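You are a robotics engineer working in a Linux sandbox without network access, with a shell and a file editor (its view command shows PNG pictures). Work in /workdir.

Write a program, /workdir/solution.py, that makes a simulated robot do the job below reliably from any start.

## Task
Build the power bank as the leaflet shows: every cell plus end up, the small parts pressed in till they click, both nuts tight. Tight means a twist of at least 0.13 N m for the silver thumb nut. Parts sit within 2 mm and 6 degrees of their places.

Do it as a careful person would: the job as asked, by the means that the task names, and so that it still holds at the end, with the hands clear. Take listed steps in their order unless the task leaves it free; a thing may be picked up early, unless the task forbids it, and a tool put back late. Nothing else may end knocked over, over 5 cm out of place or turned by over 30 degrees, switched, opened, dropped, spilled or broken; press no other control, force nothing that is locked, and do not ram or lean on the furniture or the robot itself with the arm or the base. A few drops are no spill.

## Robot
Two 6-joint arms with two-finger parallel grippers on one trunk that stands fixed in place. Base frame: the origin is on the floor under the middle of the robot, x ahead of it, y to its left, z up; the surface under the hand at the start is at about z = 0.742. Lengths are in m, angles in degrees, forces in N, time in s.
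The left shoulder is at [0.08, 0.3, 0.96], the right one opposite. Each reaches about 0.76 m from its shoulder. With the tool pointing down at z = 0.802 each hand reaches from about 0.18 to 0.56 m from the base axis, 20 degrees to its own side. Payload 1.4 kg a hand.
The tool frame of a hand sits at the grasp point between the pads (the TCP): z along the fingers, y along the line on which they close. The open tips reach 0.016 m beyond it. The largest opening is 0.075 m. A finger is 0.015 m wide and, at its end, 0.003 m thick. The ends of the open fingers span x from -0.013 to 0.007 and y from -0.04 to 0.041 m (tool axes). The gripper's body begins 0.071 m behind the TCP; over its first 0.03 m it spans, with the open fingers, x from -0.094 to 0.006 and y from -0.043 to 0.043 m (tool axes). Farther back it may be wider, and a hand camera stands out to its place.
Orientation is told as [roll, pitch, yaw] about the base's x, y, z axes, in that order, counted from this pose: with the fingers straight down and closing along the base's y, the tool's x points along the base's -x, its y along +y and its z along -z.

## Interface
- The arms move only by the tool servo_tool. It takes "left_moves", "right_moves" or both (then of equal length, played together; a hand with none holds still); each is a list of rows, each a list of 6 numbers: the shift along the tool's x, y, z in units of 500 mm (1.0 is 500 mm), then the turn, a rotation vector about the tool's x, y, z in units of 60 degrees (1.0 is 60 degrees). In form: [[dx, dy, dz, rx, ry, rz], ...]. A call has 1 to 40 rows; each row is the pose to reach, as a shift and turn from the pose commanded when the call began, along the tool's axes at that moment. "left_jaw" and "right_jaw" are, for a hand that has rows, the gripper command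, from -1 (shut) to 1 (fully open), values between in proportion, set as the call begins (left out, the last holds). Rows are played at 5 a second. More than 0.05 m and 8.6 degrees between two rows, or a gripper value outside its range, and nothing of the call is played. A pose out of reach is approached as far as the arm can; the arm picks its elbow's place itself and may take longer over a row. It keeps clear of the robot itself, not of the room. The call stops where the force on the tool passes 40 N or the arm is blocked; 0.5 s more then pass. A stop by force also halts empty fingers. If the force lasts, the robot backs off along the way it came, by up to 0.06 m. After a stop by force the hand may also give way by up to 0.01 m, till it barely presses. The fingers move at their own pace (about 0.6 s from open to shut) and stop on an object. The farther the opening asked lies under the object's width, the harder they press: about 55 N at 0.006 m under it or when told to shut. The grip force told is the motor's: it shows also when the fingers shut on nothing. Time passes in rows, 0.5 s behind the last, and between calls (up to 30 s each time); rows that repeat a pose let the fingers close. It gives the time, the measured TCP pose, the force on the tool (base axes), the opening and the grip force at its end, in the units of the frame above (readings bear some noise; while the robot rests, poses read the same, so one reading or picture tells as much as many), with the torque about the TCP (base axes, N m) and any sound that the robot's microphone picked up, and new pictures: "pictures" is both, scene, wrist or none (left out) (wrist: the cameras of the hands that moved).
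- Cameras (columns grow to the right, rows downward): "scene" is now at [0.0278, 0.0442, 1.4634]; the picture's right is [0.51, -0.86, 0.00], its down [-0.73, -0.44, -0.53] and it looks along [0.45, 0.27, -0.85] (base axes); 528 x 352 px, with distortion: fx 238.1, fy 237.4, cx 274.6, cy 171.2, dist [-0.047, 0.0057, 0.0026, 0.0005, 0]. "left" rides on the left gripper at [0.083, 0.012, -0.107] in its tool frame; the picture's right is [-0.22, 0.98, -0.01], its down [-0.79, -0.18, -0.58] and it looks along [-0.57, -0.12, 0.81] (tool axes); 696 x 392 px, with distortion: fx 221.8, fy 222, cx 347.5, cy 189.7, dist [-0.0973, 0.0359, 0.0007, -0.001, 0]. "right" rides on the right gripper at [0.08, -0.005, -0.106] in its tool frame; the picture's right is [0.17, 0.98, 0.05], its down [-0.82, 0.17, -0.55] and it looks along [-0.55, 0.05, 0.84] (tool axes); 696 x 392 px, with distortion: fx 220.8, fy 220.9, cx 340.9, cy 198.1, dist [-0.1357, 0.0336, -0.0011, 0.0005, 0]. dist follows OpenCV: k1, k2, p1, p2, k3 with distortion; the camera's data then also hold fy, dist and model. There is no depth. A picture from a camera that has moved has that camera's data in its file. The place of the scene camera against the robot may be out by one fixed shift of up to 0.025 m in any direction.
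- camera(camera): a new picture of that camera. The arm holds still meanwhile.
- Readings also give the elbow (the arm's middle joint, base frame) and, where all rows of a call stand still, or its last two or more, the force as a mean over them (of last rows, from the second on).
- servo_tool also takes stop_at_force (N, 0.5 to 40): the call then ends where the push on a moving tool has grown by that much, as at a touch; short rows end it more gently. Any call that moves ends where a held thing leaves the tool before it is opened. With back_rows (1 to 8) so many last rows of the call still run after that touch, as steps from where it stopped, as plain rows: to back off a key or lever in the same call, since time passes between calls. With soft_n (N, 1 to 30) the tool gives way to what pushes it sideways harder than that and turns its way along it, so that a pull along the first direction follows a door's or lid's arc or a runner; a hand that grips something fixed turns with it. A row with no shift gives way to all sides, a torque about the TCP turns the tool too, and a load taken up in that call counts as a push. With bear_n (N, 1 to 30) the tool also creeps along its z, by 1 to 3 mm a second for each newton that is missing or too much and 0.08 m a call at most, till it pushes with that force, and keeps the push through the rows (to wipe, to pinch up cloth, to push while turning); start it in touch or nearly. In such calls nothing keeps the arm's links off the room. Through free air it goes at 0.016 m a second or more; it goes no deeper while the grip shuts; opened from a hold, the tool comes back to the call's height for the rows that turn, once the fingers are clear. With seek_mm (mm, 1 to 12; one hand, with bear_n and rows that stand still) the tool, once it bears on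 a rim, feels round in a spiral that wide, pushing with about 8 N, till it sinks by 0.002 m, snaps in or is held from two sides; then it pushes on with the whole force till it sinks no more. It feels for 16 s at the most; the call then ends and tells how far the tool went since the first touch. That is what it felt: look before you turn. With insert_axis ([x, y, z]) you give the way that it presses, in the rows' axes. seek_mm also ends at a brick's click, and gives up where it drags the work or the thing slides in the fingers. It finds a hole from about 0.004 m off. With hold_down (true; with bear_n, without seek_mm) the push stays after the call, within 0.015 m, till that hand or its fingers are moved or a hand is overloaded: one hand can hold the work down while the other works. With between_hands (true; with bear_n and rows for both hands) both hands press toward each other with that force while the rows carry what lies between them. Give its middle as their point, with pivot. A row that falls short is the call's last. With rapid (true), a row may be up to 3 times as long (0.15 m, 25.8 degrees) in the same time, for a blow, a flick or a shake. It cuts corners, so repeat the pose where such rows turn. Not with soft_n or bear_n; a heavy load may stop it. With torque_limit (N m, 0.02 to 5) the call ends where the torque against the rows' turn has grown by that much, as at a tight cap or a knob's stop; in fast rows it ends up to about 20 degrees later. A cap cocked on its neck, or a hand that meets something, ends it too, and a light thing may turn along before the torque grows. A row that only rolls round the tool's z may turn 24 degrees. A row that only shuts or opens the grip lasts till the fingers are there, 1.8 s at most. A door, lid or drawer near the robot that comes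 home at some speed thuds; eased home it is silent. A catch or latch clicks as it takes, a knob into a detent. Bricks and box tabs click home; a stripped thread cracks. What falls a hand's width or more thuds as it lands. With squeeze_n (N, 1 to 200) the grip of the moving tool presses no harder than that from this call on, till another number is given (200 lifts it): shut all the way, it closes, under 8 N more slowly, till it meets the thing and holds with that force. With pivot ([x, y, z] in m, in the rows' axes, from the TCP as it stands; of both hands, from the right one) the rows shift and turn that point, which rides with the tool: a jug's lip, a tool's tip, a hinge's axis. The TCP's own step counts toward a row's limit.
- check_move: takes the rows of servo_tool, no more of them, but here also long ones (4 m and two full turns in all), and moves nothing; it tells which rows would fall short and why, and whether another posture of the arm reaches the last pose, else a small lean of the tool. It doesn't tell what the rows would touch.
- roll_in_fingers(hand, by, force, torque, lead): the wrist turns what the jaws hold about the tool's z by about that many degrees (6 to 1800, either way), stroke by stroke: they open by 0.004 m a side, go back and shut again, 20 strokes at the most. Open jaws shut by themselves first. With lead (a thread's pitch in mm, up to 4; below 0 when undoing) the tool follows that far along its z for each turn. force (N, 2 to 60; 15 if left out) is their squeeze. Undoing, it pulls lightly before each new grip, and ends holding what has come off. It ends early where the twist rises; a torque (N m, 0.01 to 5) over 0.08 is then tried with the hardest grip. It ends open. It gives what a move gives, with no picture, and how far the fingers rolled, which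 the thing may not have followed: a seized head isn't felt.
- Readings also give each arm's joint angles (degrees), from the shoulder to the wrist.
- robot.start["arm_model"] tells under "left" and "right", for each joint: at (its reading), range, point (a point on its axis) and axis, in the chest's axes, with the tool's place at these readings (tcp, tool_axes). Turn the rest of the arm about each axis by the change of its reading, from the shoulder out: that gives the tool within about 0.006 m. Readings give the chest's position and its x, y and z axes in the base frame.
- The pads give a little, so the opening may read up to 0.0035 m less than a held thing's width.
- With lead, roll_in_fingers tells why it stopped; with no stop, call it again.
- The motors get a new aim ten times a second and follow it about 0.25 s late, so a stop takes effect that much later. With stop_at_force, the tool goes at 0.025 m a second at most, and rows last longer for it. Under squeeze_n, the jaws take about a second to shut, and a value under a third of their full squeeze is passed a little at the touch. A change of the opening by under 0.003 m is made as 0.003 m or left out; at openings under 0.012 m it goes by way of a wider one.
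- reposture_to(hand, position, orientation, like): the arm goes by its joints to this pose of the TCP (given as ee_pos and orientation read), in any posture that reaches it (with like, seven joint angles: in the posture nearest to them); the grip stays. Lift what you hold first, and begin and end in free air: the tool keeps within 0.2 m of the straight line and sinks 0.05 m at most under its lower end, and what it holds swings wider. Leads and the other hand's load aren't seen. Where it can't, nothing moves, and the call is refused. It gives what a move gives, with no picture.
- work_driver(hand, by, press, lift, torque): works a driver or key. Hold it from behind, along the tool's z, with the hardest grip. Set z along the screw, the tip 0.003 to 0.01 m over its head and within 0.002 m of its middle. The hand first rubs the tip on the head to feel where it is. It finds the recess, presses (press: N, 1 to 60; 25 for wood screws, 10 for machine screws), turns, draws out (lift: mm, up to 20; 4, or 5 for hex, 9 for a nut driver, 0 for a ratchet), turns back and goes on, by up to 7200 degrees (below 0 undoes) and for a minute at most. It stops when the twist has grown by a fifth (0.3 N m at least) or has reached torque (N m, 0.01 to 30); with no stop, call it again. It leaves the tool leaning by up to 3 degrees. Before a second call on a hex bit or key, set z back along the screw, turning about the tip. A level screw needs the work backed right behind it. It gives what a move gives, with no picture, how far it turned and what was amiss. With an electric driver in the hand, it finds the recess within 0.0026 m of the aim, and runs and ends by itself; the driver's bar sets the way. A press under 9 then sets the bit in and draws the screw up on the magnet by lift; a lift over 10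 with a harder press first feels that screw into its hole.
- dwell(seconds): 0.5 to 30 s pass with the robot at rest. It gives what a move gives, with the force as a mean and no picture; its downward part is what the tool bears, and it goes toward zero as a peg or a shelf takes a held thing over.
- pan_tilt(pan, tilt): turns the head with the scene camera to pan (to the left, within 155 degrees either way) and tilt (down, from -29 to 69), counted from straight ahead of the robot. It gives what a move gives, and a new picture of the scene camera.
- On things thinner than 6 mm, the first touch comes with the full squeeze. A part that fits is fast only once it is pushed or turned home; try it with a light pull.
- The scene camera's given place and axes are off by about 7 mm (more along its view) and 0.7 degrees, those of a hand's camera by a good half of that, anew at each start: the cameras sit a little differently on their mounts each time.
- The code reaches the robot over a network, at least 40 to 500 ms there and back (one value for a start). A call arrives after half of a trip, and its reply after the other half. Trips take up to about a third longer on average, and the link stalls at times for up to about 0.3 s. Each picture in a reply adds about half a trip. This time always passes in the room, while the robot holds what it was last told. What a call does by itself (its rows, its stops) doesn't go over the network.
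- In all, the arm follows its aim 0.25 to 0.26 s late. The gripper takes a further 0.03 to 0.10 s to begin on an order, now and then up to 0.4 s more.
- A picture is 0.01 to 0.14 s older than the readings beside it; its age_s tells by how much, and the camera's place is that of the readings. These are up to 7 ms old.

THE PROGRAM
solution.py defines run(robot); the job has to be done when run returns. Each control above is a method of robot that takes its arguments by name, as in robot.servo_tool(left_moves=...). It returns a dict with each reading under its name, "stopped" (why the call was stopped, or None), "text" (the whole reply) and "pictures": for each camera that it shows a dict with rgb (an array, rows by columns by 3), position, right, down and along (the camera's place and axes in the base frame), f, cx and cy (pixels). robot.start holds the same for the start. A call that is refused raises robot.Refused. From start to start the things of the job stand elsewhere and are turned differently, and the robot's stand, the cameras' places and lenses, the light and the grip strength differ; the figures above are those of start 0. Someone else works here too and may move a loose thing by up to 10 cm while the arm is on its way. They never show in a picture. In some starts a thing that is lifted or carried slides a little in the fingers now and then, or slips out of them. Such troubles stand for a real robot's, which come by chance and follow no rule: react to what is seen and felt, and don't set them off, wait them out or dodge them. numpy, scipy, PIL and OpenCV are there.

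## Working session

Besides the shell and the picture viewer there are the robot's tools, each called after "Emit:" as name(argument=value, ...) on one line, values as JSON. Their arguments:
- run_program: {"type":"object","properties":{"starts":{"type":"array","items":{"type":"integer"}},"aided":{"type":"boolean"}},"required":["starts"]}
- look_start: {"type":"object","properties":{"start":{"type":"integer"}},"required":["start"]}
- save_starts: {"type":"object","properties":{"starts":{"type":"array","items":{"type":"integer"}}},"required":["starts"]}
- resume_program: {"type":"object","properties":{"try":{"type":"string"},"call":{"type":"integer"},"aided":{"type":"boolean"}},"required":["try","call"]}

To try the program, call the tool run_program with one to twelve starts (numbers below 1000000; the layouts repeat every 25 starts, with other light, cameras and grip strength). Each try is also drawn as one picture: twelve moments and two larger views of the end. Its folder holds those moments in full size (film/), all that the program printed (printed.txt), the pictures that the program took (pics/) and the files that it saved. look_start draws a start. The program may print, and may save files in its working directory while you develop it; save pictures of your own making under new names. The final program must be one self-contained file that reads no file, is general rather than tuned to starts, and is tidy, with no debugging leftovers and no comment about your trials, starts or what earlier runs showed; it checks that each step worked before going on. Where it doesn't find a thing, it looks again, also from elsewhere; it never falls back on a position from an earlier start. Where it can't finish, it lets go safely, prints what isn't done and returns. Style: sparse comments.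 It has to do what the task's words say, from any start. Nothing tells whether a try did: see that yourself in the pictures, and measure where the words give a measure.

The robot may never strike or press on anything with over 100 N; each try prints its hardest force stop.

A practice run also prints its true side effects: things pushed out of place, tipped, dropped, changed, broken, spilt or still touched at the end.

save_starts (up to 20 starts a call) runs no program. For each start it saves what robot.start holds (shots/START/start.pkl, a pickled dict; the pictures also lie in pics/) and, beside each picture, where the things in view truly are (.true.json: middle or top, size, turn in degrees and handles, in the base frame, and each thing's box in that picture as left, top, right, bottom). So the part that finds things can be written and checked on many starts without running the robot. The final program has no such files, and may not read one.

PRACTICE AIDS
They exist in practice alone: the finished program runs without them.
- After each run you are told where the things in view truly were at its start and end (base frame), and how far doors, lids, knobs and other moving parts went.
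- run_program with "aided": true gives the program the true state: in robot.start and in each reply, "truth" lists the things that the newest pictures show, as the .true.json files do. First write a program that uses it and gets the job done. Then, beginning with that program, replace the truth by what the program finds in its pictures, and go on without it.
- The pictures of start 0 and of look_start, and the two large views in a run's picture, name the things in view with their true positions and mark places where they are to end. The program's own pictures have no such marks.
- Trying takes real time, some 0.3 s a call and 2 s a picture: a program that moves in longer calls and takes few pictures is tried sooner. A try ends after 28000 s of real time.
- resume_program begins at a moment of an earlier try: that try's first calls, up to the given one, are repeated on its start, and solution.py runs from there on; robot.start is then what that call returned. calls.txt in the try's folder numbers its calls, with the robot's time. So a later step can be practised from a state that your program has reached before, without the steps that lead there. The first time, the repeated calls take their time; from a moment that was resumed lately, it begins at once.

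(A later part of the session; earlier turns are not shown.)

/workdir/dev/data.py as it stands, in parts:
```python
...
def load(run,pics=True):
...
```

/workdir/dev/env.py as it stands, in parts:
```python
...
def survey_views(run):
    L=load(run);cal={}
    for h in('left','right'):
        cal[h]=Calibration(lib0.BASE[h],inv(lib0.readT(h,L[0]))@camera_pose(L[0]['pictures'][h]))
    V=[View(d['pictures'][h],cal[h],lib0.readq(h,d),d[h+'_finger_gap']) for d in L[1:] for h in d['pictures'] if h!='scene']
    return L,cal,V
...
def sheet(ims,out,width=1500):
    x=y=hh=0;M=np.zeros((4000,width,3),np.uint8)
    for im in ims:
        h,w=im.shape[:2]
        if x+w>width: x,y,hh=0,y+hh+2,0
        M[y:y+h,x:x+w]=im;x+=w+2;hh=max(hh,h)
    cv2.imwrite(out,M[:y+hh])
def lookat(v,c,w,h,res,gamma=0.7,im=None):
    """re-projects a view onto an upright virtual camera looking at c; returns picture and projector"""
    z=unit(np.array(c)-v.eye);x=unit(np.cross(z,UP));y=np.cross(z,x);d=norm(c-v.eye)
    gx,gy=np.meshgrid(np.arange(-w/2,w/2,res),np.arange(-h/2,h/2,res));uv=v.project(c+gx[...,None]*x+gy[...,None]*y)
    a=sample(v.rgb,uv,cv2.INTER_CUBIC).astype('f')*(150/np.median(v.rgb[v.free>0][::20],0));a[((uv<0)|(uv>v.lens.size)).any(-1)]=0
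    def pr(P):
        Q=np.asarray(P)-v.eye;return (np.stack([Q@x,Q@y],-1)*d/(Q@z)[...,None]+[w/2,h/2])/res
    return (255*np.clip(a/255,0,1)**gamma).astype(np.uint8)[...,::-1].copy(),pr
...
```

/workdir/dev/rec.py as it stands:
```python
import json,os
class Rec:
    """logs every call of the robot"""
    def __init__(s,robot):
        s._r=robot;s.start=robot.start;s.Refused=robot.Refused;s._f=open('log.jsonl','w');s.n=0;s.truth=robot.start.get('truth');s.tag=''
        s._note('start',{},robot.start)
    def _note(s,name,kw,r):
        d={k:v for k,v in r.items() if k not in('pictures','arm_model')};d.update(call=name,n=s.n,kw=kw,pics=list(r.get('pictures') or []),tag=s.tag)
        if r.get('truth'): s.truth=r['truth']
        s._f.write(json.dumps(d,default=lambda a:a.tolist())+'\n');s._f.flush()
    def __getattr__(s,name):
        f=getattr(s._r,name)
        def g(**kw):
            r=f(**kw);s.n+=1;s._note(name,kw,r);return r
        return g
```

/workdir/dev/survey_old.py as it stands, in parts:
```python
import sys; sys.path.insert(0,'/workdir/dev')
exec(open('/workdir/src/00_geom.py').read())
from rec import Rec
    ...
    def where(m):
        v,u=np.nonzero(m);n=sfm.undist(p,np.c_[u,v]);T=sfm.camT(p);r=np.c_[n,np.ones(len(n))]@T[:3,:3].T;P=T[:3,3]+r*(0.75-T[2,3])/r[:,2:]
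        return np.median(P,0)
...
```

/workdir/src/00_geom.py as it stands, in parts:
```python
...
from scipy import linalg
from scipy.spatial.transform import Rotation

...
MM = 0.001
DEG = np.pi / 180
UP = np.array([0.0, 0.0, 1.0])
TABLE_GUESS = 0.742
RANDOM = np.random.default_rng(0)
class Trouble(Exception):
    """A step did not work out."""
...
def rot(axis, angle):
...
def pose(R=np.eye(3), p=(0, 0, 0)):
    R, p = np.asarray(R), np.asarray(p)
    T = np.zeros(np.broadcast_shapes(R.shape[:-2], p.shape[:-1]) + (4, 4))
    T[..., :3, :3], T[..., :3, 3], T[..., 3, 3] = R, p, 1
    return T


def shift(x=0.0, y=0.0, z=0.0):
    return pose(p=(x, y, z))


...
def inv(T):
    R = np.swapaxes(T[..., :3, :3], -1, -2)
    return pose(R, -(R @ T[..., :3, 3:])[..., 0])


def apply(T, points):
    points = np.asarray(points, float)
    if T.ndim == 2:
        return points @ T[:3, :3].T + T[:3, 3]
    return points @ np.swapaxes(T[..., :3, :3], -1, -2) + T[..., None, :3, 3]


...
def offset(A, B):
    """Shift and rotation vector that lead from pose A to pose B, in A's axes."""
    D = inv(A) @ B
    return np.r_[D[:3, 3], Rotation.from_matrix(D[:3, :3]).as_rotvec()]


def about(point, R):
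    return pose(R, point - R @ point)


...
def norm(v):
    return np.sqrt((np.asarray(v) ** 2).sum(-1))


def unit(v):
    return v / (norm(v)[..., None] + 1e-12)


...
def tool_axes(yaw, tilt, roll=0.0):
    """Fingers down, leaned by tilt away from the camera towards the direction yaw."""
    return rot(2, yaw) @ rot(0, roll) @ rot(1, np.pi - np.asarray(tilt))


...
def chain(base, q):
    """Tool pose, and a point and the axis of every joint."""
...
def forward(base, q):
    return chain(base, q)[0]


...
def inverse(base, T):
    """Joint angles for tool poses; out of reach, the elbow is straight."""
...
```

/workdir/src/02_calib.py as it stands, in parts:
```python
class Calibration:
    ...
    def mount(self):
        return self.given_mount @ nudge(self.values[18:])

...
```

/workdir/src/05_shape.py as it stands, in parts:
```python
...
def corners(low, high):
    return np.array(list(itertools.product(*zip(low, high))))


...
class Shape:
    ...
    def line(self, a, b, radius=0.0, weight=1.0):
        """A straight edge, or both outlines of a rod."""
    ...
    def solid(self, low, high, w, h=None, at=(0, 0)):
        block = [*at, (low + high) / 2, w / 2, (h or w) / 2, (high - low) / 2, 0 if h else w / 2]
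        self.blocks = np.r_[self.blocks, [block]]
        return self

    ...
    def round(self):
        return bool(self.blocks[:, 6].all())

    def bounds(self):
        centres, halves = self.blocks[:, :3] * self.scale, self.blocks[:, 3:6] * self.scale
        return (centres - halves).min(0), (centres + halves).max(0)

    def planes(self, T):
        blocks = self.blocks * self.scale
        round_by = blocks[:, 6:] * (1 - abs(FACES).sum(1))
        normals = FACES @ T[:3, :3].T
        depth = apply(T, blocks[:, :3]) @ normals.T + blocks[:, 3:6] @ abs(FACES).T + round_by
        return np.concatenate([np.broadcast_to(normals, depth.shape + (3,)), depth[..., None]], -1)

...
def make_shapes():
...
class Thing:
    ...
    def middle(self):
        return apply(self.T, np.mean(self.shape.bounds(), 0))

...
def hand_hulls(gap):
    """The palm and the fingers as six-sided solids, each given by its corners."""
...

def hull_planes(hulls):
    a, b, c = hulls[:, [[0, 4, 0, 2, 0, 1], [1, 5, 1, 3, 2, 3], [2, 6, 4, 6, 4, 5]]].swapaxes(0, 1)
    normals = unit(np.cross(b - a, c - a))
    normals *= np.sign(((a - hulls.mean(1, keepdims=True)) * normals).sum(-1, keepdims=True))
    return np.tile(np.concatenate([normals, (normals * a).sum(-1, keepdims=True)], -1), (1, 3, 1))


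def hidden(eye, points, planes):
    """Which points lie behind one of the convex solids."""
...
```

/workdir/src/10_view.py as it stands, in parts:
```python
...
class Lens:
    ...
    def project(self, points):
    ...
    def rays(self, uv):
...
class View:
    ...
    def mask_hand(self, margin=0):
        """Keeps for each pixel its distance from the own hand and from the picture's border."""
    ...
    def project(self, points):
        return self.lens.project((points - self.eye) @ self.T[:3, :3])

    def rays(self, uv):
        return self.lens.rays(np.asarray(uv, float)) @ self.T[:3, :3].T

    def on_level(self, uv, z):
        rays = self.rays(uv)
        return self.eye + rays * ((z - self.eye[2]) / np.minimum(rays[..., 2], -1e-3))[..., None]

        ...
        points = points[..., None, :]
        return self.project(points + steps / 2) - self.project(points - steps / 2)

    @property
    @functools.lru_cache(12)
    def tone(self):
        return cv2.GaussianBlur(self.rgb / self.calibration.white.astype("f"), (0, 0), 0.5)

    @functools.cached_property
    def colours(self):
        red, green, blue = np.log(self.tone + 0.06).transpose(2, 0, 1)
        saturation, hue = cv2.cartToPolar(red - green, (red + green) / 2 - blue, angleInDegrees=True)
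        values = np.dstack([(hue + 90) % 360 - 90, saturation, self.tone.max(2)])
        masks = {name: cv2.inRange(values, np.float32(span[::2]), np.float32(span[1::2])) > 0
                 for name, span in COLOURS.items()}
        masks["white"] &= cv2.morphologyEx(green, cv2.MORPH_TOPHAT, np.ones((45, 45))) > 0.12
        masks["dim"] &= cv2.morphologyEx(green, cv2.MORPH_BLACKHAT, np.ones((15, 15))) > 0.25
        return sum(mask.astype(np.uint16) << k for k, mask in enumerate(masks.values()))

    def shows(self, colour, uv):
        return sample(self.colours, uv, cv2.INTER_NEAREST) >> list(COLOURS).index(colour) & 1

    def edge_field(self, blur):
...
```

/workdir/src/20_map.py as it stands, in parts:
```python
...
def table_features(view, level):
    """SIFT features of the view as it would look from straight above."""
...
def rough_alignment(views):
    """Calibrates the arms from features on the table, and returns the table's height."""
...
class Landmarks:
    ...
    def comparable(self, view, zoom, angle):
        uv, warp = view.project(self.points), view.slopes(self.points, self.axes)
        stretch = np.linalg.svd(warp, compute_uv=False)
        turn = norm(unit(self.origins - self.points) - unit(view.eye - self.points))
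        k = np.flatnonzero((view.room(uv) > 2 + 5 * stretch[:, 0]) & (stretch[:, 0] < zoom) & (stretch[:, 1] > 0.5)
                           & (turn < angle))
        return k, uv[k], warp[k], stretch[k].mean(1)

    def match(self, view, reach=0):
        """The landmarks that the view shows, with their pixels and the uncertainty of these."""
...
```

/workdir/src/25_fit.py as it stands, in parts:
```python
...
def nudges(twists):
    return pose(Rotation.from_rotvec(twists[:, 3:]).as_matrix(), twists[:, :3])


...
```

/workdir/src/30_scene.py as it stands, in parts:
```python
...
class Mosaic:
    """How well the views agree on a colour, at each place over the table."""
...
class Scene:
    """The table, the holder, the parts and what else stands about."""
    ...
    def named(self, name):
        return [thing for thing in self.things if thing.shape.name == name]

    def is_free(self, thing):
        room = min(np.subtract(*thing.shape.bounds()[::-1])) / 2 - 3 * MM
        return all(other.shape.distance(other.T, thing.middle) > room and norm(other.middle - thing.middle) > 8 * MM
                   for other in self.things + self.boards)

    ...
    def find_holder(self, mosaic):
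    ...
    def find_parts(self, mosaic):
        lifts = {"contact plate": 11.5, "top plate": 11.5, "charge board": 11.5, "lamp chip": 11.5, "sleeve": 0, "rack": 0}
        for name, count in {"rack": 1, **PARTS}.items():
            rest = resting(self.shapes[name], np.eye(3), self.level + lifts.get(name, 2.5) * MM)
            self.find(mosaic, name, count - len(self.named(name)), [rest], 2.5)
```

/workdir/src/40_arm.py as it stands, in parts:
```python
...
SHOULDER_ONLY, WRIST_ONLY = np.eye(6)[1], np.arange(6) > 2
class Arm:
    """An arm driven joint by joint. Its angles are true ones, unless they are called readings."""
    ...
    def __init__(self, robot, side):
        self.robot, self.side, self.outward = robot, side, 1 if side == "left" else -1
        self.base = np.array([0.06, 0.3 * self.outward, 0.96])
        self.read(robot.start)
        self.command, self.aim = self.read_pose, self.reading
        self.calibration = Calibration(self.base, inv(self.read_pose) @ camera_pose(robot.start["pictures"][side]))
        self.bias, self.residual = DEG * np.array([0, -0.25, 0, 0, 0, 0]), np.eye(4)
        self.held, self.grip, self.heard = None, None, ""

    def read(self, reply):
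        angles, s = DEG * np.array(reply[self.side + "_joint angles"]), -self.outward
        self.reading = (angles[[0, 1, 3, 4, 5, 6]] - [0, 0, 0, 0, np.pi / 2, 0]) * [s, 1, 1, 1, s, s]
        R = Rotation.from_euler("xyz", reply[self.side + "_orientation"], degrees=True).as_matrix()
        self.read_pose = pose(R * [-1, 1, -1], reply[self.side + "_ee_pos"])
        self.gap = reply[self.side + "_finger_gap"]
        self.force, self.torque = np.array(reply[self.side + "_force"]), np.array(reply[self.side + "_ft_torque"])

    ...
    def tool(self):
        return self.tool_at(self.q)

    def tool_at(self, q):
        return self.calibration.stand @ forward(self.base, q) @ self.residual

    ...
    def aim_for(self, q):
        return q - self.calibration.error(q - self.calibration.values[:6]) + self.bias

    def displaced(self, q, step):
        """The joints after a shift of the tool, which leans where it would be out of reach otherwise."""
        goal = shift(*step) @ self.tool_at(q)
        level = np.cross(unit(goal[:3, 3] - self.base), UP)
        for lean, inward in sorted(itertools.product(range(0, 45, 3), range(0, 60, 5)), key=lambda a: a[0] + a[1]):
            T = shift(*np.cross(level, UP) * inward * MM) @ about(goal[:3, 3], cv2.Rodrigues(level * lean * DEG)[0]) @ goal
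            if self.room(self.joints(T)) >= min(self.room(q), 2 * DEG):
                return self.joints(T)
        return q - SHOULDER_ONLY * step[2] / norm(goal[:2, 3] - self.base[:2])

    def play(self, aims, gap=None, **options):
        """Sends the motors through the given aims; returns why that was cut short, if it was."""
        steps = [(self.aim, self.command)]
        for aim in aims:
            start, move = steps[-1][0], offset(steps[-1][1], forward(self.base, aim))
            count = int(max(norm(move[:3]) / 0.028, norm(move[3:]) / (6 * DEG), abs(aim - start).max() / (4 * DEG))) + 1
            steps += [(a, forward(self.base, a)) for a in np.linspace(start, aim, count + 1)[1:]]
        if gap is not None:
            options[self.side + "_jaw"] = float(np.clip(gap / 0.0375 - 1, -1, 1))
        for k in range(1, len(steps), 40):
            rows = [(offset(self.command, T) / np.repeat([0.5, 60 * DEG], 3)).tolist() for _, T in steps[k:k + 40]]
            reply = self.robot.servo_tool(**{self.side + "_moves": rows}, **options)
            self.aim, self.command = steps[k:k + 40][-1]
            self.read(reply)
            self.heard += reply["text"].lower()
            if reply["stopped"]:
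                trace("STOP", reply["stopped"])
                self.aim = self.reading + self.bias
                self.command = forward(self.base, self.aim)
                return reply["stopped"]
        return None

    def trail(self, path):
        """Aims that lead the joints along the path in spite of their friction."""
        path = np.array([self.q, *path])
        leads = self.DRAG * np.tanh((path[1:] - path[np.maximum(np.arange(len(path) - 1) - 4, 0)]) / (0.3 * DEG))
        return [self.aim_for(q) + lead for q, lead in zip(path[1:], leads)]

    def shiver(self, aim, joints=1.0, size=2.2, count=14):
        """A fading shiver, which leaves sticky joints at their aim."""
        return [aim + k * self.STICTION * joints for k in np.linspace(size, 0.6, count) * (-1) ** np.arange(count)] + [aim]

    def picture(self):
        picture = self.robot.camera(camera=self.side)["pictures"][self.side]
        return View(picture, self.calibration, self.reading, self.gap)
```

View /workdir/v/a.png

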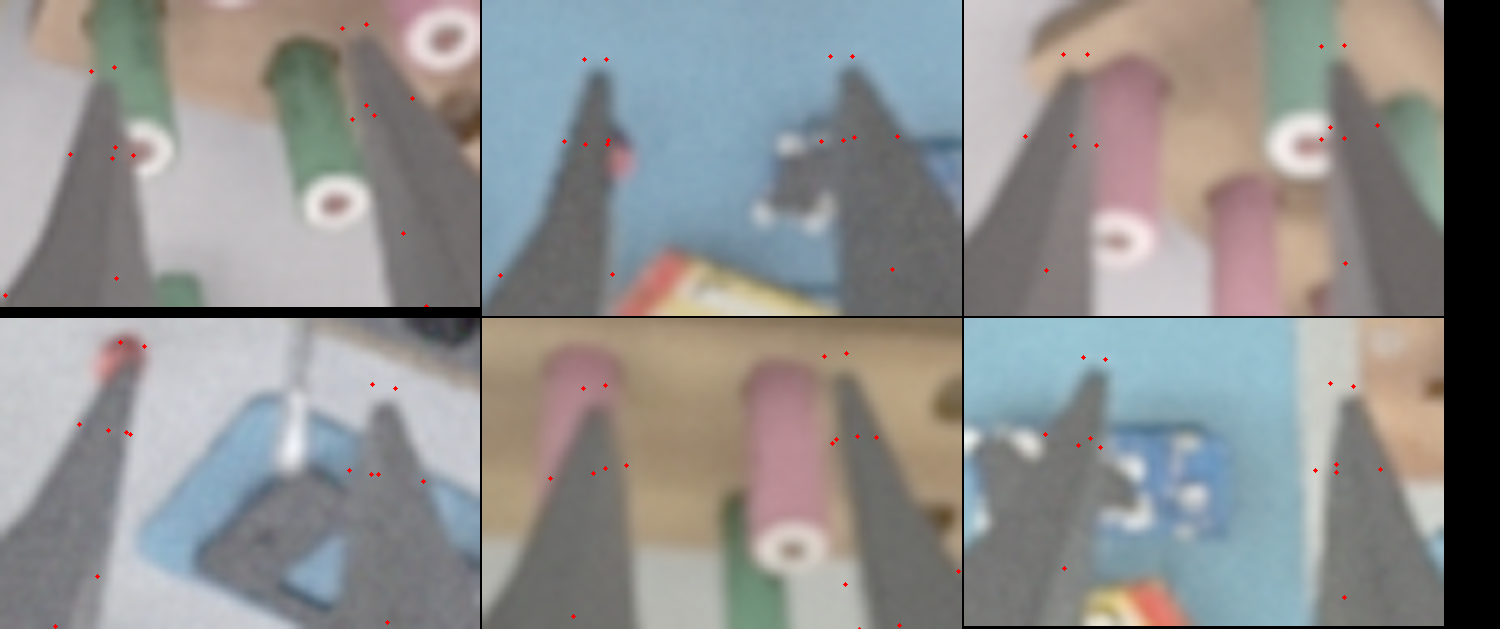

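```bash
cd /workdir && python - <<'E'
import re
s=open('src/40_arm.py').read()
a=s.index('    def displaced');b=s.index('    def play')
s=s[:a]+'''    def line(self, T, step=6 * MM):
        """Joint angles along a straight way of the tool."""
        move = offset(self.tool, T)
        count = int(max(norm(move[:3]), 0.15 * norm(move[3:])) / step) + 1
        return self.joints(self.tool @ nudges(np.linspace(0 * move, move, count + 1)[1:]))

    def hand(self, gap=None, load=None):
        """Balls that cover the hand, its camera and a load, in the tool's frame."""
        shape, grip = load or (self.held and self.held.shape, self.grip)
        parts = [gripper_balls(round(self.gap if gap is None else gap, 3)), moved(self.calibration.mount, CAMERA_BALLS)]
        return np.concatenate(parts + ([moved(grip, shape.balls())] if shape else []))

    def balls(self, q, hand):
        T, joints, _ = chain(self.base, q)
        links = [np.c_[np.linspace(joints[k], joints[k + 1], 6), [radius] * 6] for k, radius in ((1, 0.06), (2, 0.06), (3, 0.05))]
        return moved(self.calibration.stand, np.concatenate([moved(T @ self.residual, hand)] + links))

'''+s[b:]
s=s.replace("self.held, self.grip, self.heard = None, None, \"\"","self.held, self.grip, self.heard, self.view = None, None, \"\", None\n        self.rest = inverse(self.base, pose(tool_axes(self.outward * 55 * DEG, 10 * DEG), (0.2, 0.5 * self.outward, 1)))")
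s=s.replace("            self.read(reply)\n","            self.read(reply)\n            self.view = None\n")
open('src/40_arm.py','w').write(s)
s=open('src/05_shape.py').read()
s=s.replace('''    def planes(self, T):''','''    def balls(self):
        points = self.edges[self.edges[:, 6] == 0, :3] * self.scale
        return np.c_[points, 0 * points[:, 0]][::len(points) // 150 + 1]

    def planes(self, T):''')
s=s.replace('''def hull_planes(hulls):''','''def cover(hull, spacing, radius):
    """Balls spread over the faces of a six-sided solid."""
    grid = hull.reshape(2, 2, 2, 3)
    for _ in range(3):
        grid = np.linspace(*grid, int(norm(grid[1] - grid[0]).max() / spacing) + 2, axis=2)
    outer = np.ones(grid.shape[:3], bool)
    outer[1:-1, 1:-1, 1:-1] = False
    return np.c_[grid[outer], np.full(outer.sum(), radius)]


CAMERA_BALLS = cover(corners((-0.021, -0.021, -0.03), (0.021, 0.021, 0)), 15 * MM, 6 * MM)


@functools.lru_cache
def gripper_balls(gap):
    spacings = MM * np.array([20, 20, 25] + 2 * [4, 7, 12, 14, 16, 18])
    balls = [cover(hull, spacing, 0.4 * spacing - 1.6 * MM) for hull, spacing in zip(hand_hulls(gap), spacings)]
    return np.concatenate(balls + [[(0.02, 0, -0.135, 0.03), (0.06, 0, -0.135, 0.03)]])


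def moved(T, balls):
    return np.c_[apply(T, balls[:, :3]), balls[:, 3]]


def hull_planes(hulls):''')
open('src/05_shape.py','w').write(s)
E
cat > src/50_rig.py <<'E'


# ---------------------------------------------------------------- two arms in the room

class Rig:
    """Moves both arms clear of things and of each other, and looks with their cameras."""

    CRUISE = 0.135
    # Bearing from the work, distance from the shoulder, lean, turn and height of the first looks.
    SURVEY = [(55, 0.30, 5, 0, 0.93), (45, 0.46, 30, -20, 0.96), (22, 0.50, 25, -60, 0.92), (10, 0.42, -10, -95, 0.92),
              (20, 0.33, 0, 0, 0.98), (0, 0.36, 10, 50, 0.92), (-8, 0.46, 15, 85, 0.92), (-20, 0.45, 25, 35, 0.96),
              (0, 0.52, 40, 10, 0.925), (8, 0.40, 25, -10, 0.92)]

    def __init__(self, robot):
        self.robot, self.arms, self.scene = robot, [Arm(robot, side) for side in ("left", "right")], None

    def other(self, arm):
        return self.arms[arm is self.arms[0]]

    def work_centre(self):
        """Roughly the middle of the work, which lies to the left of the large blue mat."""
        view = View(self.robot.camera(camera="scene")["pictures"]["scene"])
        tone = (view.rgb + 4.0) / np.median(view.rgb[100:250, 150:380] + 4.0, axis=(0, 1))
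        v, u = np.nonzero((tone[..., 2] > 1.6 * tone[..., 0]) & (tone[..., 2] > 0.5))
        blue, ahead = view.on_level(np.c_[u, v], TABLE_GUESS), 0.52 * unit(view.T[:3, 2] * [1, 1, 0])
        blue = blue[norm((blue - ahead)[:, :2]) < 0.45]
        if len(blue) < 300:
            return ahead
        mat = np.median(blue, axis=0)
        return mat + 0.2 * rot(2, 0.6 * np.arctan2(mat[1], mat[0]))[:, 1]

    def survey(self):
        for arm in self.arms:
            arm.play([arm.aim_for(arm.rest)], gap=0.02)
        centre, views = self.work_centre(), []
        for arm in self.arms:
            s, towards = arm.outward, np.arctan2(*(centre - arm.base)[1::-1])
            for aside, distance, lean, turn, z in self.SURVEY:
                bearing = s * min(s * towards + aside * DEG, 40 * DEG)
                place = (*(arm.base + distance * rot(2, bearing)[:, 0])[:2], z)
                aim = arm.aim_for(arm.joints(pose(tool_axes(bearing + s * turn * DEG, lean * DEG), place)))
                arm.play([aim] * 3)
                views.append(arm.picture())
            arm.play([arm.aim_for(arm.rest)])
        self.scene = Scene(views)

    def clearance(self, arm, q, hand, skip=()):
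        return self.scene.clearance(arm.balls(q, hand), (*skip, *(a.held for a in self.arms)))

    def apart(self, arm, path, hand):
        """The least distance between the arm along its path and the other one."""
        other = self.other(arm)
        theirs, least = other.balls(other.q, other.hand()[::3]), 1.0
        for q in path:
            mine = arm.balls(q, hand[::3])
            least = min(least, (cdist(mine[:, :3], theirs[:, :3]) - mine[:, 3:] - theirs[:, 3]).min())
        return least

    def rise(self, arm, q, hand, skip=()):
        """A way up to the cruising height, as straight as reach and room allow."""
        path, wanted = [q], min(self.clearance(arm, q, hand, skip), 0.012)
        choices = sorted(itertools.product((1, 0.5), (0, 0.3, 0.7, 1.2, -0.5), (0, 0.6, -0.6), (0, 2, 4, -3)),
                         key=lambda c: 1 - c[0] + abs(c[1]) + 2 * abs(c[2]) + abs(c[3]) / 3)
        while len(path) < 25:
            T = arm.tool_at(path[-1])
            if (moved(T, hand) @ [0, 0, 1, -1]).min() > self.scene.level + self.CRUISE:
                break
            inward, step, best = unit((arm.base - T[:3, 3]) * [1, 1, 0]), min(4 + 2 * len(path), 20) * MM, (-9, None)
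            side = np.cross(UP, inward)
            for up, back, aside, lean in choices:
                turn = about(T[:3, 3], cv2.Rodrigues(side * lean * step)[0])
                q = arm.joints(shift(*step * (up * UP + back * inward + aside * side)) @ turn @ T)
                if arm.room(q) >= min(arm.room(path[-1]), 2 * DEG):
                    best = max(best, (self.clearance(arm, q, hand, skip), q), key=lambda item: item[0])
                    if best[0] > wanted - 0.5 * MM:
                        break
            if best[1] is None:
                best = wanted, path[-1] - 2 * step * SHOULDER_ONLY
            wanted = min(max(wanted, best[0] - 4 * MM), 0.012)
            path.append(best[1])
        return path

    def route(self, arm, goal, hand, skip):
        """A free way for the arm, or None."""
        def between(*stops):
            return [q for a, b in zip(stops, stops[1:]) for q in np.linspace(a, b, int(abs(b - a).max() / (2.4 * DEG)) + 2)[1:]]

        def free(path, margin):
            return (all(self.clearance(arm, q, hand, skip) > margin for q in path)
                    and self.apart(arm, path, hand) > min(0.02, self.apart(arm, [arm.q], hand) - MM))

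        if free(between(arm.q, goal), 0.022):
            return [], between(arm.q, goal)
        up, down = self.rise(arm, arm.q, arm.hand(), skip), self.rise(arm, goal, hand, skip)[::-1]
        margin = min(0.018, *(self.clearance(arm, q, hand, skip) - 2 * MM for q in (up[-1], down[0])))
        tucked = [[q + share * (arm.rest - q) * [0, 1, 1, 1, 1, 0] for q in (up[-1], down[0])] for share in (0, 0.25, 0.5, 1)]
        for a, b in tucked if free(up + down, -1) else []:
            if free(between(up[-1], a, b, down[0]), margin):
                return up[1:], between(up[-1], a, b, down[0]) + down[1:]
        return None

    def travel(self, arm, goal, gap=None, skip=(), settle=False):
        hand = arm.hand(gap)
        way = self.route(arm, goal, hand, skip)
        if way is None and norm(self.other(arm).q - self.other(arm).rest) > 10 * DEG and goal is not arm.rest:
            self.park(self.other(arm))
            way = self.route(arm, goal, hand, skip)
        if way is None:
            raise Trouble(f"the {arm.side} arm finds no free way")
        up, onward = way
        if up and gap is not None:
            self.follow(arm, arm.trail(up))
            up = []
        aims = arm.trail(up + onward)
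        self.follow(arm, aims + (arm.shiver(arm.aim_for(goal)) if settle else aims[-1:]), gap=gap)

    def follow(self, arm, aims, **options):
        stopped = arm.play(aims, **options)
        if stopped:
            raise Trouble(stopped)

    def park(self, arm):
        self.travel(arm, arm.rest)

    def look(self, arm):
        """A placed view from where the arm stands; it also tells where the hand truly is."""
        if arm.view is None:
            view = arm.view = arm.picture()
            view.mask_hand(2)
            self.scene.landmarks.place(view)
            view.cov = view.cov + np.diag(np.repeat([0.05 * MM, 0.02 * DEG], 3) ** 2)
            arm.residual = inv(arm.calibration.stand @ forward(arm.base, arm.q)) @ view.tool
        if arm.held:
            arm.held.T = arm.tool @ arm.grip
        arm.view.hands = self.hand_planes(self.other(arm))
        return arm.view

    @staticmethod
    def hand_planes(arm):
        camera = apply(arm.calibration.mount, corners((-0.024, -0.024, -0.04), (0.024, 0.07, 0))[[0, 2, 4, 6, 1, 3, 5, 7]])
        return hull_planes(apply(arm.tool, np.r_[hand_hulls(arm.gap), [camera]])) + [0, 0, 0, 0.5 * MM]

    def watch(self, arm, points, eyes=(), slopes=(25, 60), near=0.13, skip=()):
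        """Brings the arm's camera to where it sees the points well, across the sight of the given eyes."""
        middle, lens, hand = points.mean(0), arm.lens, arm.hand()
        own = hull_planes(hand_hulls(arm.gap)) + [0, 0, 0, 8 * MM]
        solids = np.concatenate([self.hand_planes(self.other(arm))] + [
            thing.shape.planes(thing.T) - [0, 0, 0, MM] for thing in self.scene.things
            if thing not in skip and norm(thing.middle - middle) < 0.15 + thing.radius])
        lean, turn, roll, distance, u, v = RANDOM.uniform((-15, -180, -25, near, 0.15, 0.12), (55, 180, 25, 0.4, 0.85, 0.85), (12000, 6)).T
        R = tool_axes(turn * DEG, lean * DEG, roll * DEG)
        sights = apply(arm.calibration.mount, unit(lens.rays(np.c_[u, v] * lens.size)) * distance[:, None])
        tools = np.r_[[arm.tool], pose(R, middle - (R @ sights[..., None])[..., 0])]
        q, cameras = arm.joints(tools), tools @ arm.calibration.mount
        ways = cameras[:, :3, 3] - middle
        slope = np.arcsin(unit(ways)[:, 2]) / DEG
        worth = (arm.room(q) > 5 * DEG) * np.exp(-abs(slope - np.clip(slope, *slopes)) / 15) / np.maximum(norm(ways), near)
        for eye in eyes:
            worth *= norm(np.cross(unit(ways), unit(eye - middle)))
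        worth[0] *= 1.3
        best = 0.0, None
        for k in np.argsort(-worth)[:400]:
            if worth[k] <= best[0]:
                break
            uv, eye = lens.project(apply(inv(cameras[k]), points)), cameras[k, :3, 3]
            seen = (abs(uv / lens.size - 0.5) < 0.45).all(1) & ~hidden(eye, points, solids)
            seen &= ~hidden(arm.calibration.mount[:3, 3], apply(inv(tools[k]), points), own)
            if (worth[k] * seen.mean() > best[0] and self.clearance(arm, q[k], hand) > 0.025 - 0.01 * (k == 0)
                    and self.apart(arm, q[k:k + 1], hand) > 0.04 - 0.015 * (k == 0)):
                best = worth[k] * seen.mean(), k
        if best[1] is None:
            return False
        if best[1]:
            self.travel(arm, q[best[1]])
        return True
E
python - <<'E'
s=open('/workdir/src/00_geom.py').read()
s=s.replace("from scipy.spatial.transform","from scipy.spatial.distance import cdist\nfrom scipy.spatial.transform")
open('/workdir/src/00_geom.py','w').write(s)
s=open('/workdir/src/40_arm.py').read()
s=s.replace("        self.bias, self.residual =","        self.lens = Lens(robot.start[\"pictures\"][side])\n        self.bias, self.residual =")
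open('/workdir/src/40_arm.py','w').write(s)
s=open('/workdir/src/30_scene.py').read()
s=s.replace('''    def is_free(self''','''    def clearance(self, balls, skip=()):
        room = min((balls @ [0, 0, 1, -1]).min() - self.level, 0.03)
        for thing in self.things + self.boards:
            near = balls[norm(balls[:, :3] - thing.middle) - balls[:, 3] < thing.radius + room]
            if len(near) and thing not in skip:
                room = min(room, (thing.shape.distance(thing.T, near[:, :3]) - near[:, 3]).min())
        return room

    def is_free(self''')
open('/workdir/src/30_scene.py','w').write(s)
s=open('/workdir/src/05_shape.py').read()
s=s.replace('''    def bounds(self):
        centres, halves = self.blocks[:, :3] * self.scale, self.blocks[:, 3:6] * self.scale
        return (centres - halves).min(0), (centres + halves).max(0)
''','''    @functools.cached_property
    def box(self):
        return np.array([(self.blocks[:, :3] - self.blocks[:, 3:6]).min(0), (self.blocks[:, :3] + self.blocks[:, 3:6]).max(0)])

    def bounds(self):
        return self.box * self.scale
''').replace("return apply(self.T, np.mean(self.shape.bounds(), 0))","return apply(self.T, np.add(*self.shape.bounds()) / 2)")
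open('/workdir/src/05_shape.py','w').write(s)
E
cat >> dev/env.py <<'E'
def save(b,name):
    r=b.robot
    for o in [b]+b.arms: o.robot=None
    pickle.dump(b,open(name+'.pkl','wb'));print('SAVED',name,'call',r.n)
    for o in [b]+b.arms: o.robot=r
def restore(f,robot=None,cls=None):
    b=pickle.load(open(f'/workdir/runs/{f}.pkl','rb'))
    for o in [b]+b.arms: o.robot=robot
    for n,s in make_shapes().items():
        o=b.scene.shapes.setdefault(n,s);sc=o.scale;o.__dict__=dict(s.__dict__,scale=sc)
    if cls: b.__class__=cls
    return b
E
cat > solution.py <<'E'
import sys; sys.path.insert(0,'/workdir/dev')
from env import *
import env
from rec import Rec
def run(robot):
    robot=Rec(robot);b=Rig(robot);tr=env.trace;env.trace=lambda *a:0
    b.survey();sc=b.scene;M=Mosaic(sc.views,*sc.AREA);sc.find_holder(M);sc.find_parts(M);env.trace=tr
    print([(t,round(float(t.rating),2)) for t in sc.things if t.rating<.5],len(sc.things),[a.lens.f for a in b.arms]);save(b,'s0');O=[]
    for n in('contact plate','charge board','lamp chip','port block','nut','button','dome','holder'):
        if not sc.named(n): continue
        t=sc.named(n)[0];a=min(b.arms,key=lambda a:norm(a.base-t.middle));eyes=[];t0=time.time()
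        for sl in((5,22),(5,25),(40,70)):
            if b.watch(a,apply(t.T,corners(*t.shape.bounds())*0.6+[0,0,.004]),eyes[-1:],sl,0.06,[t]):
                v=b.look(a);eyes.append(v.eye);O.append((t,v));print(n,(v.eye-t.middle)/MM,round(v.support),offset(np.eye(4),a.residual)[:3]/MM,round(time.time()-t0))
    l,r=b.arms;b.travel(l,l.joints(pose(tool_axes(0,0),[.36,.1,.88])),gap=0.03);vl=b.look(l);eyes=[]
    for k in range(3):
        b.watch(r,apply(l.tool,corners((-.012,-.022,0),(.012,-.02,.02))),eyes[-1:],(0,15),0.07);v=b.look(r);eyes.append(v.eye);O.append((vl,v))
    b.O=O;save(b,'s1')
E
python - <<'E'
import sys;sys.path.insert(0,'dev')
from env import *
import json
for s in range(25):
    try: print(s,[round(json.load(open(f'shots/{s}/pics/000_{h}.json'))['f']) for h in('left','right')],end='; ')
    except Exception as e: print(e)
E
```

```text
0 [222, 221]; 1 [212, 222]; 2 [220, 209]; 3 [222, 236]; 4 [210, 218]; 5 [196, 212]; 6 [195, 196]; 7 [203, 214]; 8 [231, 208]; 9 [189, 203]; 10 [214, 168]; 11 [235, 188]; 12 [213, 200]; 13 [178, 230]; 14 [202, 186]; 15 [246, 362]; 16 [238, 200]; 17 [212, 210]; 18 [211, 189]; 19 [212, 207]; 20 [247, 172]; 21 [242, 185]; 22 [216, 188]; 23 [244, 234]; 24 [234, 189]; 
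```

Emit:
run_program(starts=[15,8], aided=true)

```text
start 15: the program ran to its end; ended at 269 s after 79 calls; force stops 0; side effects: none; picture: runs/016_start15/film.png
truly, at the start (base frame, m): pink round cell middle [0.562, 0.275, 0.78], turned 83.0 degrees; pink round cell middle [0.446, 0.188, 0.784], turned 77.0 degrees; pink round cell middle [0.491, 0.24, 0.784], turned 156.0 degrees; pink round cell middle [0.45, 0.14, 0.784], turned -92.0 degrees; green round cell middle [0.443, 0.236, 0.784], turned -71.0 degrees; green round cell middle [0.498, 0.144, 0.784], turned -102.0 degrees; green round cell middle [0.439, 0.285, 0.784], turned 122.0 degrees; green round cell middle [0.495, 0.192, 0.784], turned 85.0 degrees; teal case sleeve middle [0.586, 0.132, 0.782], turned 43.0 degrees; yellow contact plate middle [0.536, -0.205, 0.761], turned 87.0 degrees; black top plate middle [0.656, -0.007, 0.762], turned 68.0 degrees; blue charge board middle [0.469, -0.162, 0.761], turned 72.0 degrees; white port block middle [0.367, -0.002, 0.756], turned -40.0 degrees; square lamp chip middle [0.456, -0.309, 0.761], turned -110.0 degrees; silver thumb nut middle [0.308, -0.386, 0.755], turned 17.0 degrees; silver thumb nut middle [0.555, -0.316, 0.758], turned 31.0 degrees
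truly, at the end (base frame, m): pink round cell middle [0.562, 0.275, 0.78], turned 83.0 degrees; pink round cell middle [0.446, 0.188, 0.784], turned 77.0 degrees; pink round cell middle [0.491, 0.24, 0.784], turned 156.0 degrees; pink round cell middle [0.45, 0.14, 0.784], turned -92.0 degrees; green round cell middle [0.443, 0.236, 0.784], turned -71.0 degrees; green round cell middle [0.498, 0.144, 0.784], turned -102.0 degrees; green round cell middle [0.439, 0.285, 0.784], turned 122.0 degrees; green round cell middle [0.495, 0.192, 0.784], turned 85.0 degrees; teal case sleeve middle [0.586, 0.132, 0.782], turned 43.0 degrees; yellow contact plate middle [0.536, -0.205, 0.761], turned 87.0 degrees; black top plate middle [0.656, -0.007, 0.762], turned 68.0 degrees; blue charge board middle [0.469, -0.162, 0.761], turned 72.0 degrees; white port block middle [0.367, -0.002, 0.756], turned -40.0 degrees; square lamp chip middle [0.456, -0.309, 0.761], turned -110.0 degrees; silver thumb nut middle [0.308, -0.386, 0.755], turned 17.0 degrees; silver thumb nut middle [0.555, -0.316, 0.758], turned 31.0 degrees
[(pink cell, 0.45), (pink cell, 0.41), (green cell, 0.46), (green cell, 0.4), (lamp chip, 0.38), (nut, 0.38), (nut, 0.37)] 17 [array([245.6, 245.7]), array([361.6, 361.9])]
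SAVED s0 call 45
contact plate [-73.1   81.62  47.31] 0 [0. 0. 0.] 16
contact plate [ -37.27 -111.45   55.38] 0 [0. 0. 0.] 21
contact plate [-99.41  49.02 107.14] 0 [ 0. -0. -0.] 27
lamp chip [-61.63 -83.72  42.99] 0 [0. 0. 0.] 8
lamp chip [ 24.51 -94.75  44.82] 0 [-0. -0.  0.] 16
lamp chip [-82.46   2.69  91.08] 0 [0. 0. 0.] 26
nut [-6.48 73.98 62.02] 0 [0. 0. 0.] 11
holder [-28.66 -89.37 114.37] 0 [-0.  0.  0.] 16
SAVED s1 call 79

start 8: the program ran to its end; ended at 342 s after 96 calls; force stops 0; side effects: none; picture: runs/016_start8/film.png
truly, at the start (base frame, m): pink round cell middle [0.51, 0.075, 0.782], turned -61.0 degrees; pink round cell middle [0.47, 0.046, 0.782], turned 116.0 degrees; pink round cell middle [0.481, 0.116, 0.782], turned -127.0 degrees; pink round cell middle [0.43, 0.017, 0.782], turned 120.0 degrees; green round cell middle [0.551, 0.105, 0.782], turned 103.0 degrees; green round cell middle [0.4, 0.057, 0.782], turned 96.0 degrees; green round cell middle [0.661, 0.178, 0.777], turned -135.0 degrees; green round cell middle [0.441, 0.086, 0.782], turned -55.0 degrees; teal case sleeve middle [0.647, 0.036, 0.78], turned -39.0 degrees; yellow contact plate middle [0.448, -0.35, 0.758], turned 30.0 degrees; black top plate middle [0.598, -0.185, 0.759], turned -141.0 degrees; blue charge board middle [0.4, -0.287, 0.758], turned -132.0 degrees; white port block middle [0.27, -0.231, 0.752], turned 150.0 degrees; square lamp chip middle [0.331, -0.384, 0.758], turned 53.0 degrees; silver thumb nut middle [0.374, 0.0, 0.751], turned 23.0 degrees; silver thumb nut middle [0.391, -0.139, 0.751], turned 63.0 degrees
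truly, at the end (base frame, m): pink round cell middle [0.51, 0.075, 0.782], turned -61.0 degrees; pink round cell middle [0.47, 0.046, 0.782], turned 116.0 degrees; pink round cell middle [0.481, 0.116, 0.782], turned -127.0 degrees; pink round cell middle [0.43, 0.017, 0.782], turned 120.0 degrees; green round cell middle [0.551, 0.105, 0.782], turned 103.0 degrees; green round cell middle [0.4, 0.057, 0.782], turned 96.0 degrees; green round cell middle [0.661, 0.178, 0.777], turned -135.0 degrees; green round cell middle [0.441, 0.086, 0.782], turned -55.0 degrees; teal case sleeve middle [0.647, 0.036, 0.78], turned -39.0 degrees; yellow contact plate middle [0.448, -0.35, 0.758], turned 30.0 degrees; black top plate middle [0.598, -0.185, 0.759], turned -141.0 degrees; blue charge board middle [0.4, -0.287, 0.758], turned -132.0 degrees; white port block middle [0.27, -0.231, 0.752], turned 150.0 degrees; square lamp chip middle [0.331, -0.384, 0.758], turned 53.0 degrees; silver thumb nut middle [0.374, 0.0, 0.751], turned 23.0 degrees; silver thumb nut middle [0.391, -0.139, 0.751], turned 63.0 degrees
[(pink cell, 0.49), (pink cell, 0.48), (pink cell, 0.47), (green cell, 0.49), (charge board, 0.35), (port block, 0.46), (nut, 0.4)] 19 [array([230.6, 230.3]), array([208.3, 208.7])]
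SAVED s0 call 45
contact plate [-43.07  50.64  75.16] 49 [-0.02 -0.54  0.62] 18
charge board [-70.14  57.76  47.43] 128 [-0.06 -0.23  0.61] 4
charge board [-23.82 -66.2   58.4 ] 79 [-0.79  0.23  0.29] 13
lamp chip [-27.28 -96.65  42.51] 19 [-0.45  0.29  0.58] 5
lamp chip [-79.15  18.33  51.96] 31 [0.15 0.14 0.15] 15
lamp chip [ 12.27 -53.7   92.86] 86 [-0.2  -0.84 -0.4 ] 24
port block [  22.5  -150.98   57.47] 87 [-0.22  0.35  0.69] 4
port block [-69.12 118.69  57.08] 70 [-0.53 -0.42  0.19] 15
port block [ 59.38 -22.2  102.86] 2 [ 0.13 -0.38 -0.26] 30
button [-48.07 -22.69  66.82] 83 [ 0.42 -0.49  0.27] 11
dome [-24.18 -64.72  75.8 ] 7 [-0.01 -0.23 -0.18] 9
holder [-115.09   -6.32   33.87] 79 [-0.57  0.09 -0.18] 7
holder [  54.84 -125.17   23.64] 15 [0.05 0.25 0.48] 15
holder [-82.25 -41.98  79.85] 133 [-0.09 -0.84  0.38] 23
SAVED s1 call 96
```

```bash
cd /workdir && cat > dev/t4.py <<'E'
from env import *
b=restore('016_start8/s1');sc=b.scene;ims=[];print(sc.holder.shape.scale)
for t,v in b.O:
    if isinstance(t,Thing):
        big=t.radius>0.03;w={'holder':.14,'contact plate':.125,'charge board':.085}.get(t.shape.name,.04);px=490 if big else 185
        im,pr=lookat(v,t.middle,w,w*(.62 if big and t is not sc.holder else .85),w/px);ims.append(im)
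ims.sort(key=lambda i:-i.shape[0])
sheet(ims,'v/a.png')
E
rm -f v/a.png; python dev/t4.py
```

```text
0.000989075340092262
```

View /workdir/v/a.png

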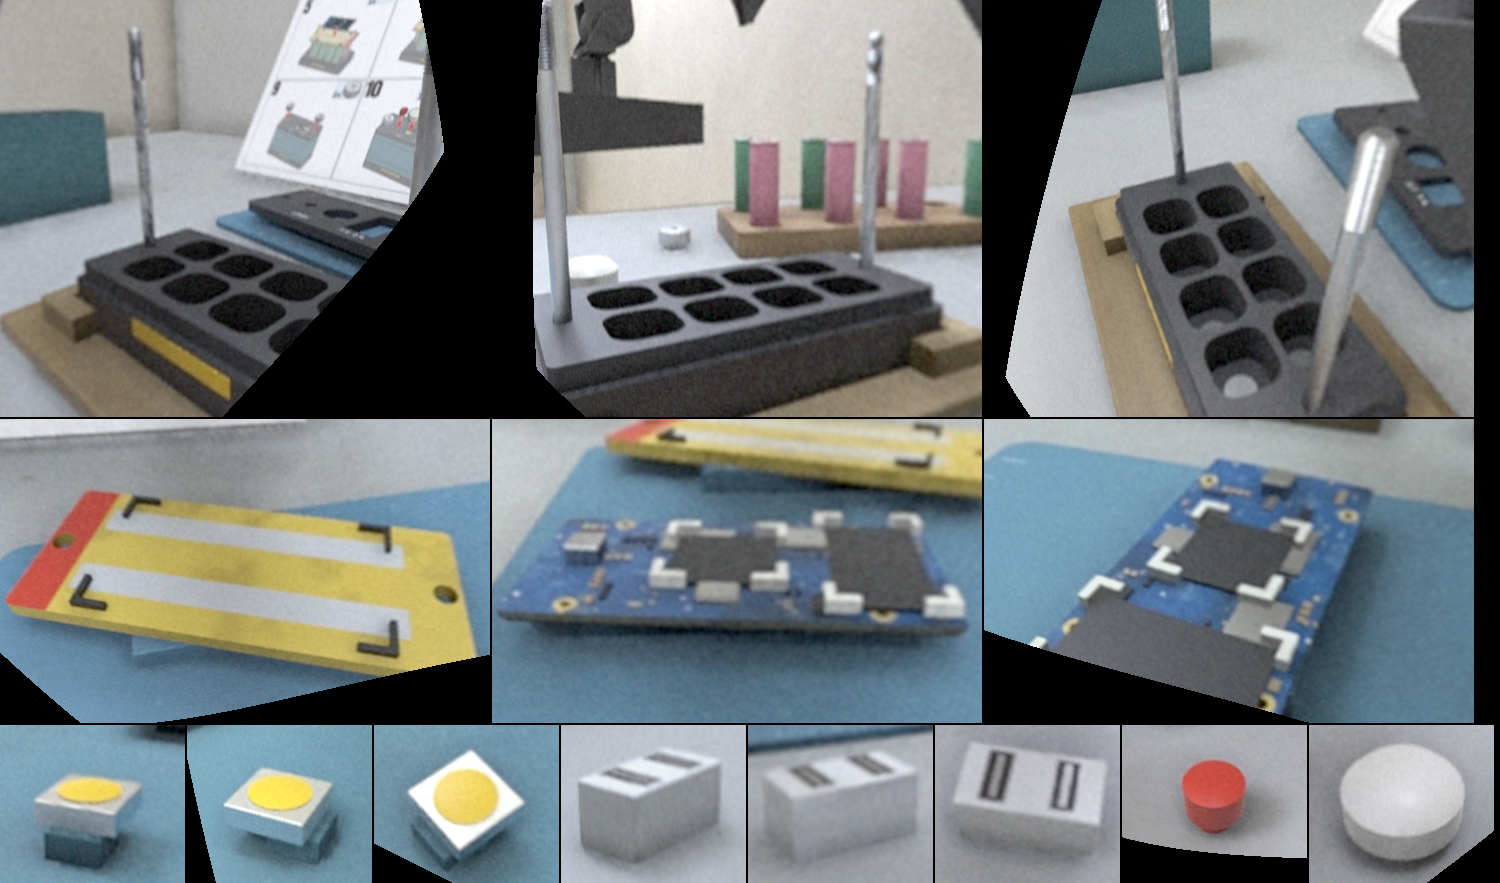

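```bash
cd /workdir && cat > dev/t4.py <<'E'
from env import *
b=restore('016_start8/s1');sc=b.scene;ims=[]
for t,v in b.O:
    if not isinstance(t,Thing):
        T=t.tool;print(apply(inv(T),v.eye)/MM,v.support)
        im,pr=lookat(v,apply(T,[-.008,-.008,-0.002]),.07,.06,.07/490)
        for y in(-t.gap/2,t.gap/2):
            P=np.array([[x,y,z] for z,a,bb,th in FINGER[:3] for x in(a,bb)])[[4,2,0,1,3,5]];cv2.polylines(im,[pr(apply(T,P)).round().astype(np.int32)],False,(0,0,255))
        ims.append(im)
b=restore('016_start15/s1');sc=b.scene
for a in b.arms: print(a.calibration.values[:6]/DEG,a.calibration.values[18:21]/MM)
print([len(sc.landmarks.match(v)[0]) for v in sc.views],[len(sc.landmarks.comparable(v,3.5,65*DEG)[0]) for t,v in b.O],sc.level)
sheet(ims,'v/a.png')
L,cal,V=survey_views('/workdir/runs/016_start15');V=V[:20]
print([len(f[0]) if f else 0 for f in [table_features(v,TABLE_GUESS) for v in V]]);rough_alignment(V)
for c in cal.values(): print(c.values[:6]/DEG,np.sqrt(np.diag(c.cov))[:6]/DEG)
E
rm -f v/a.png; python dev/t4.py
```

```text
[  96.73 -128.48    9.49] 264.39189511951065
[ -20.81 -177.58  -38.9 ] 10.563998187890284
[119.9  -84.74 -19.45] 11.942761353252735
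[-0.46  0.92 -0.58 -0.85 -0.24 -0.61] [ 4.97  2.78 -1.  ]
[ 0.34 -0.02 -0.08 -0.07 -0.19 -0.14] [0.02 0.01 0.02]
[367, 332, 350, 79, 139, 240, 295, 455, 505, 416, 0, 0, 0, 0, 0, 0, 0, 0, 0, 1] [53, 0, 30, 0, 12, 31, 0, 0, 0, 5, 0] 0.7408306502831199
[402, 314, 427, 479, 456, 509, 496, 532, 439, 425, 35, 0, 16, 48, 43, 21, 19, 0, 0, 0]
[-0.7   1.46  0.04 -1.88 -0.5  -0.82] [0.17 0.47 0.56 0.41 0.14 0.28]
[0. 0. 0. 0. 0. 0.] [3. 3. 3. 3. 3. 3.]
```

View /workdir/v/a.png

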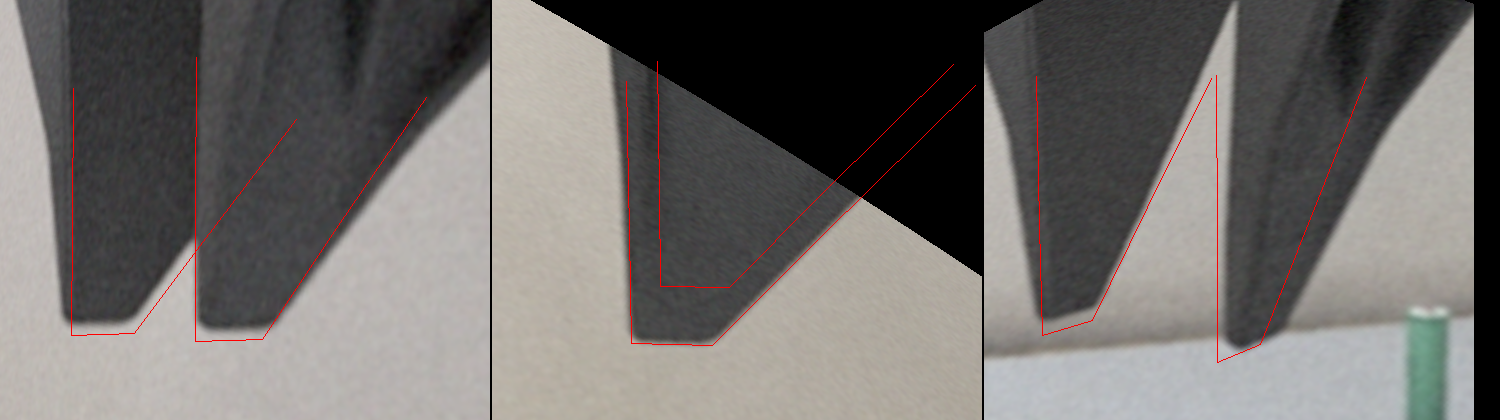

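```bash
cd /workdir && cat > dev/t4.py <<'E'
from env import *
import json
L,cal,V=survey_views('/workdir/runs/016_start15');v=V[11];print(v.lens.dist,v.lens.size,v.calibration.mount)
sheet([cv2.resize(np.where(v.free[...,None]>0,v.rgb,v.rgb//2+np.uint8([90,0,0]))[...,::-1],None,fx=.5,fy=.5) for v in V[10:14]],'v/a.png')
D=np.array([json.load(open(f))['dist'] for f in glob.glob('shots/*/pics/000_[lr]*t.json')]);print(np.sort(D,0)[[0,1,2,-3,-2,-1]]*100,len(D))
E
rm -f v/a.png; python dev/t4.py
```

```text
[-0.1079, -0.0019, 0.0004, -0.0005, 0.0] [696 392] [[ 0.11 -0.78 -0.62  0.09]
 [ 0.99  0.04  0.12 -0.01]
 [-0.07 -0.63  0.78 -0.11]
 [ 0.    0.    0.    1.  ]]
[[-14.31  -0.19  -0.23  -0.24   0.  ]
 [-14.2    0.32  -0.22  -0.18   0.  ]
 [-14.12   0.46  -0.18  -0.18   0.  ]
 [ -7.     4.81   0.2    0.19   0.  ]
 [ -6.88   5.07   0.27   0.19   0.  ]
 [ -6.72   5.26   0.27   0.22   0.  ]] 62
```

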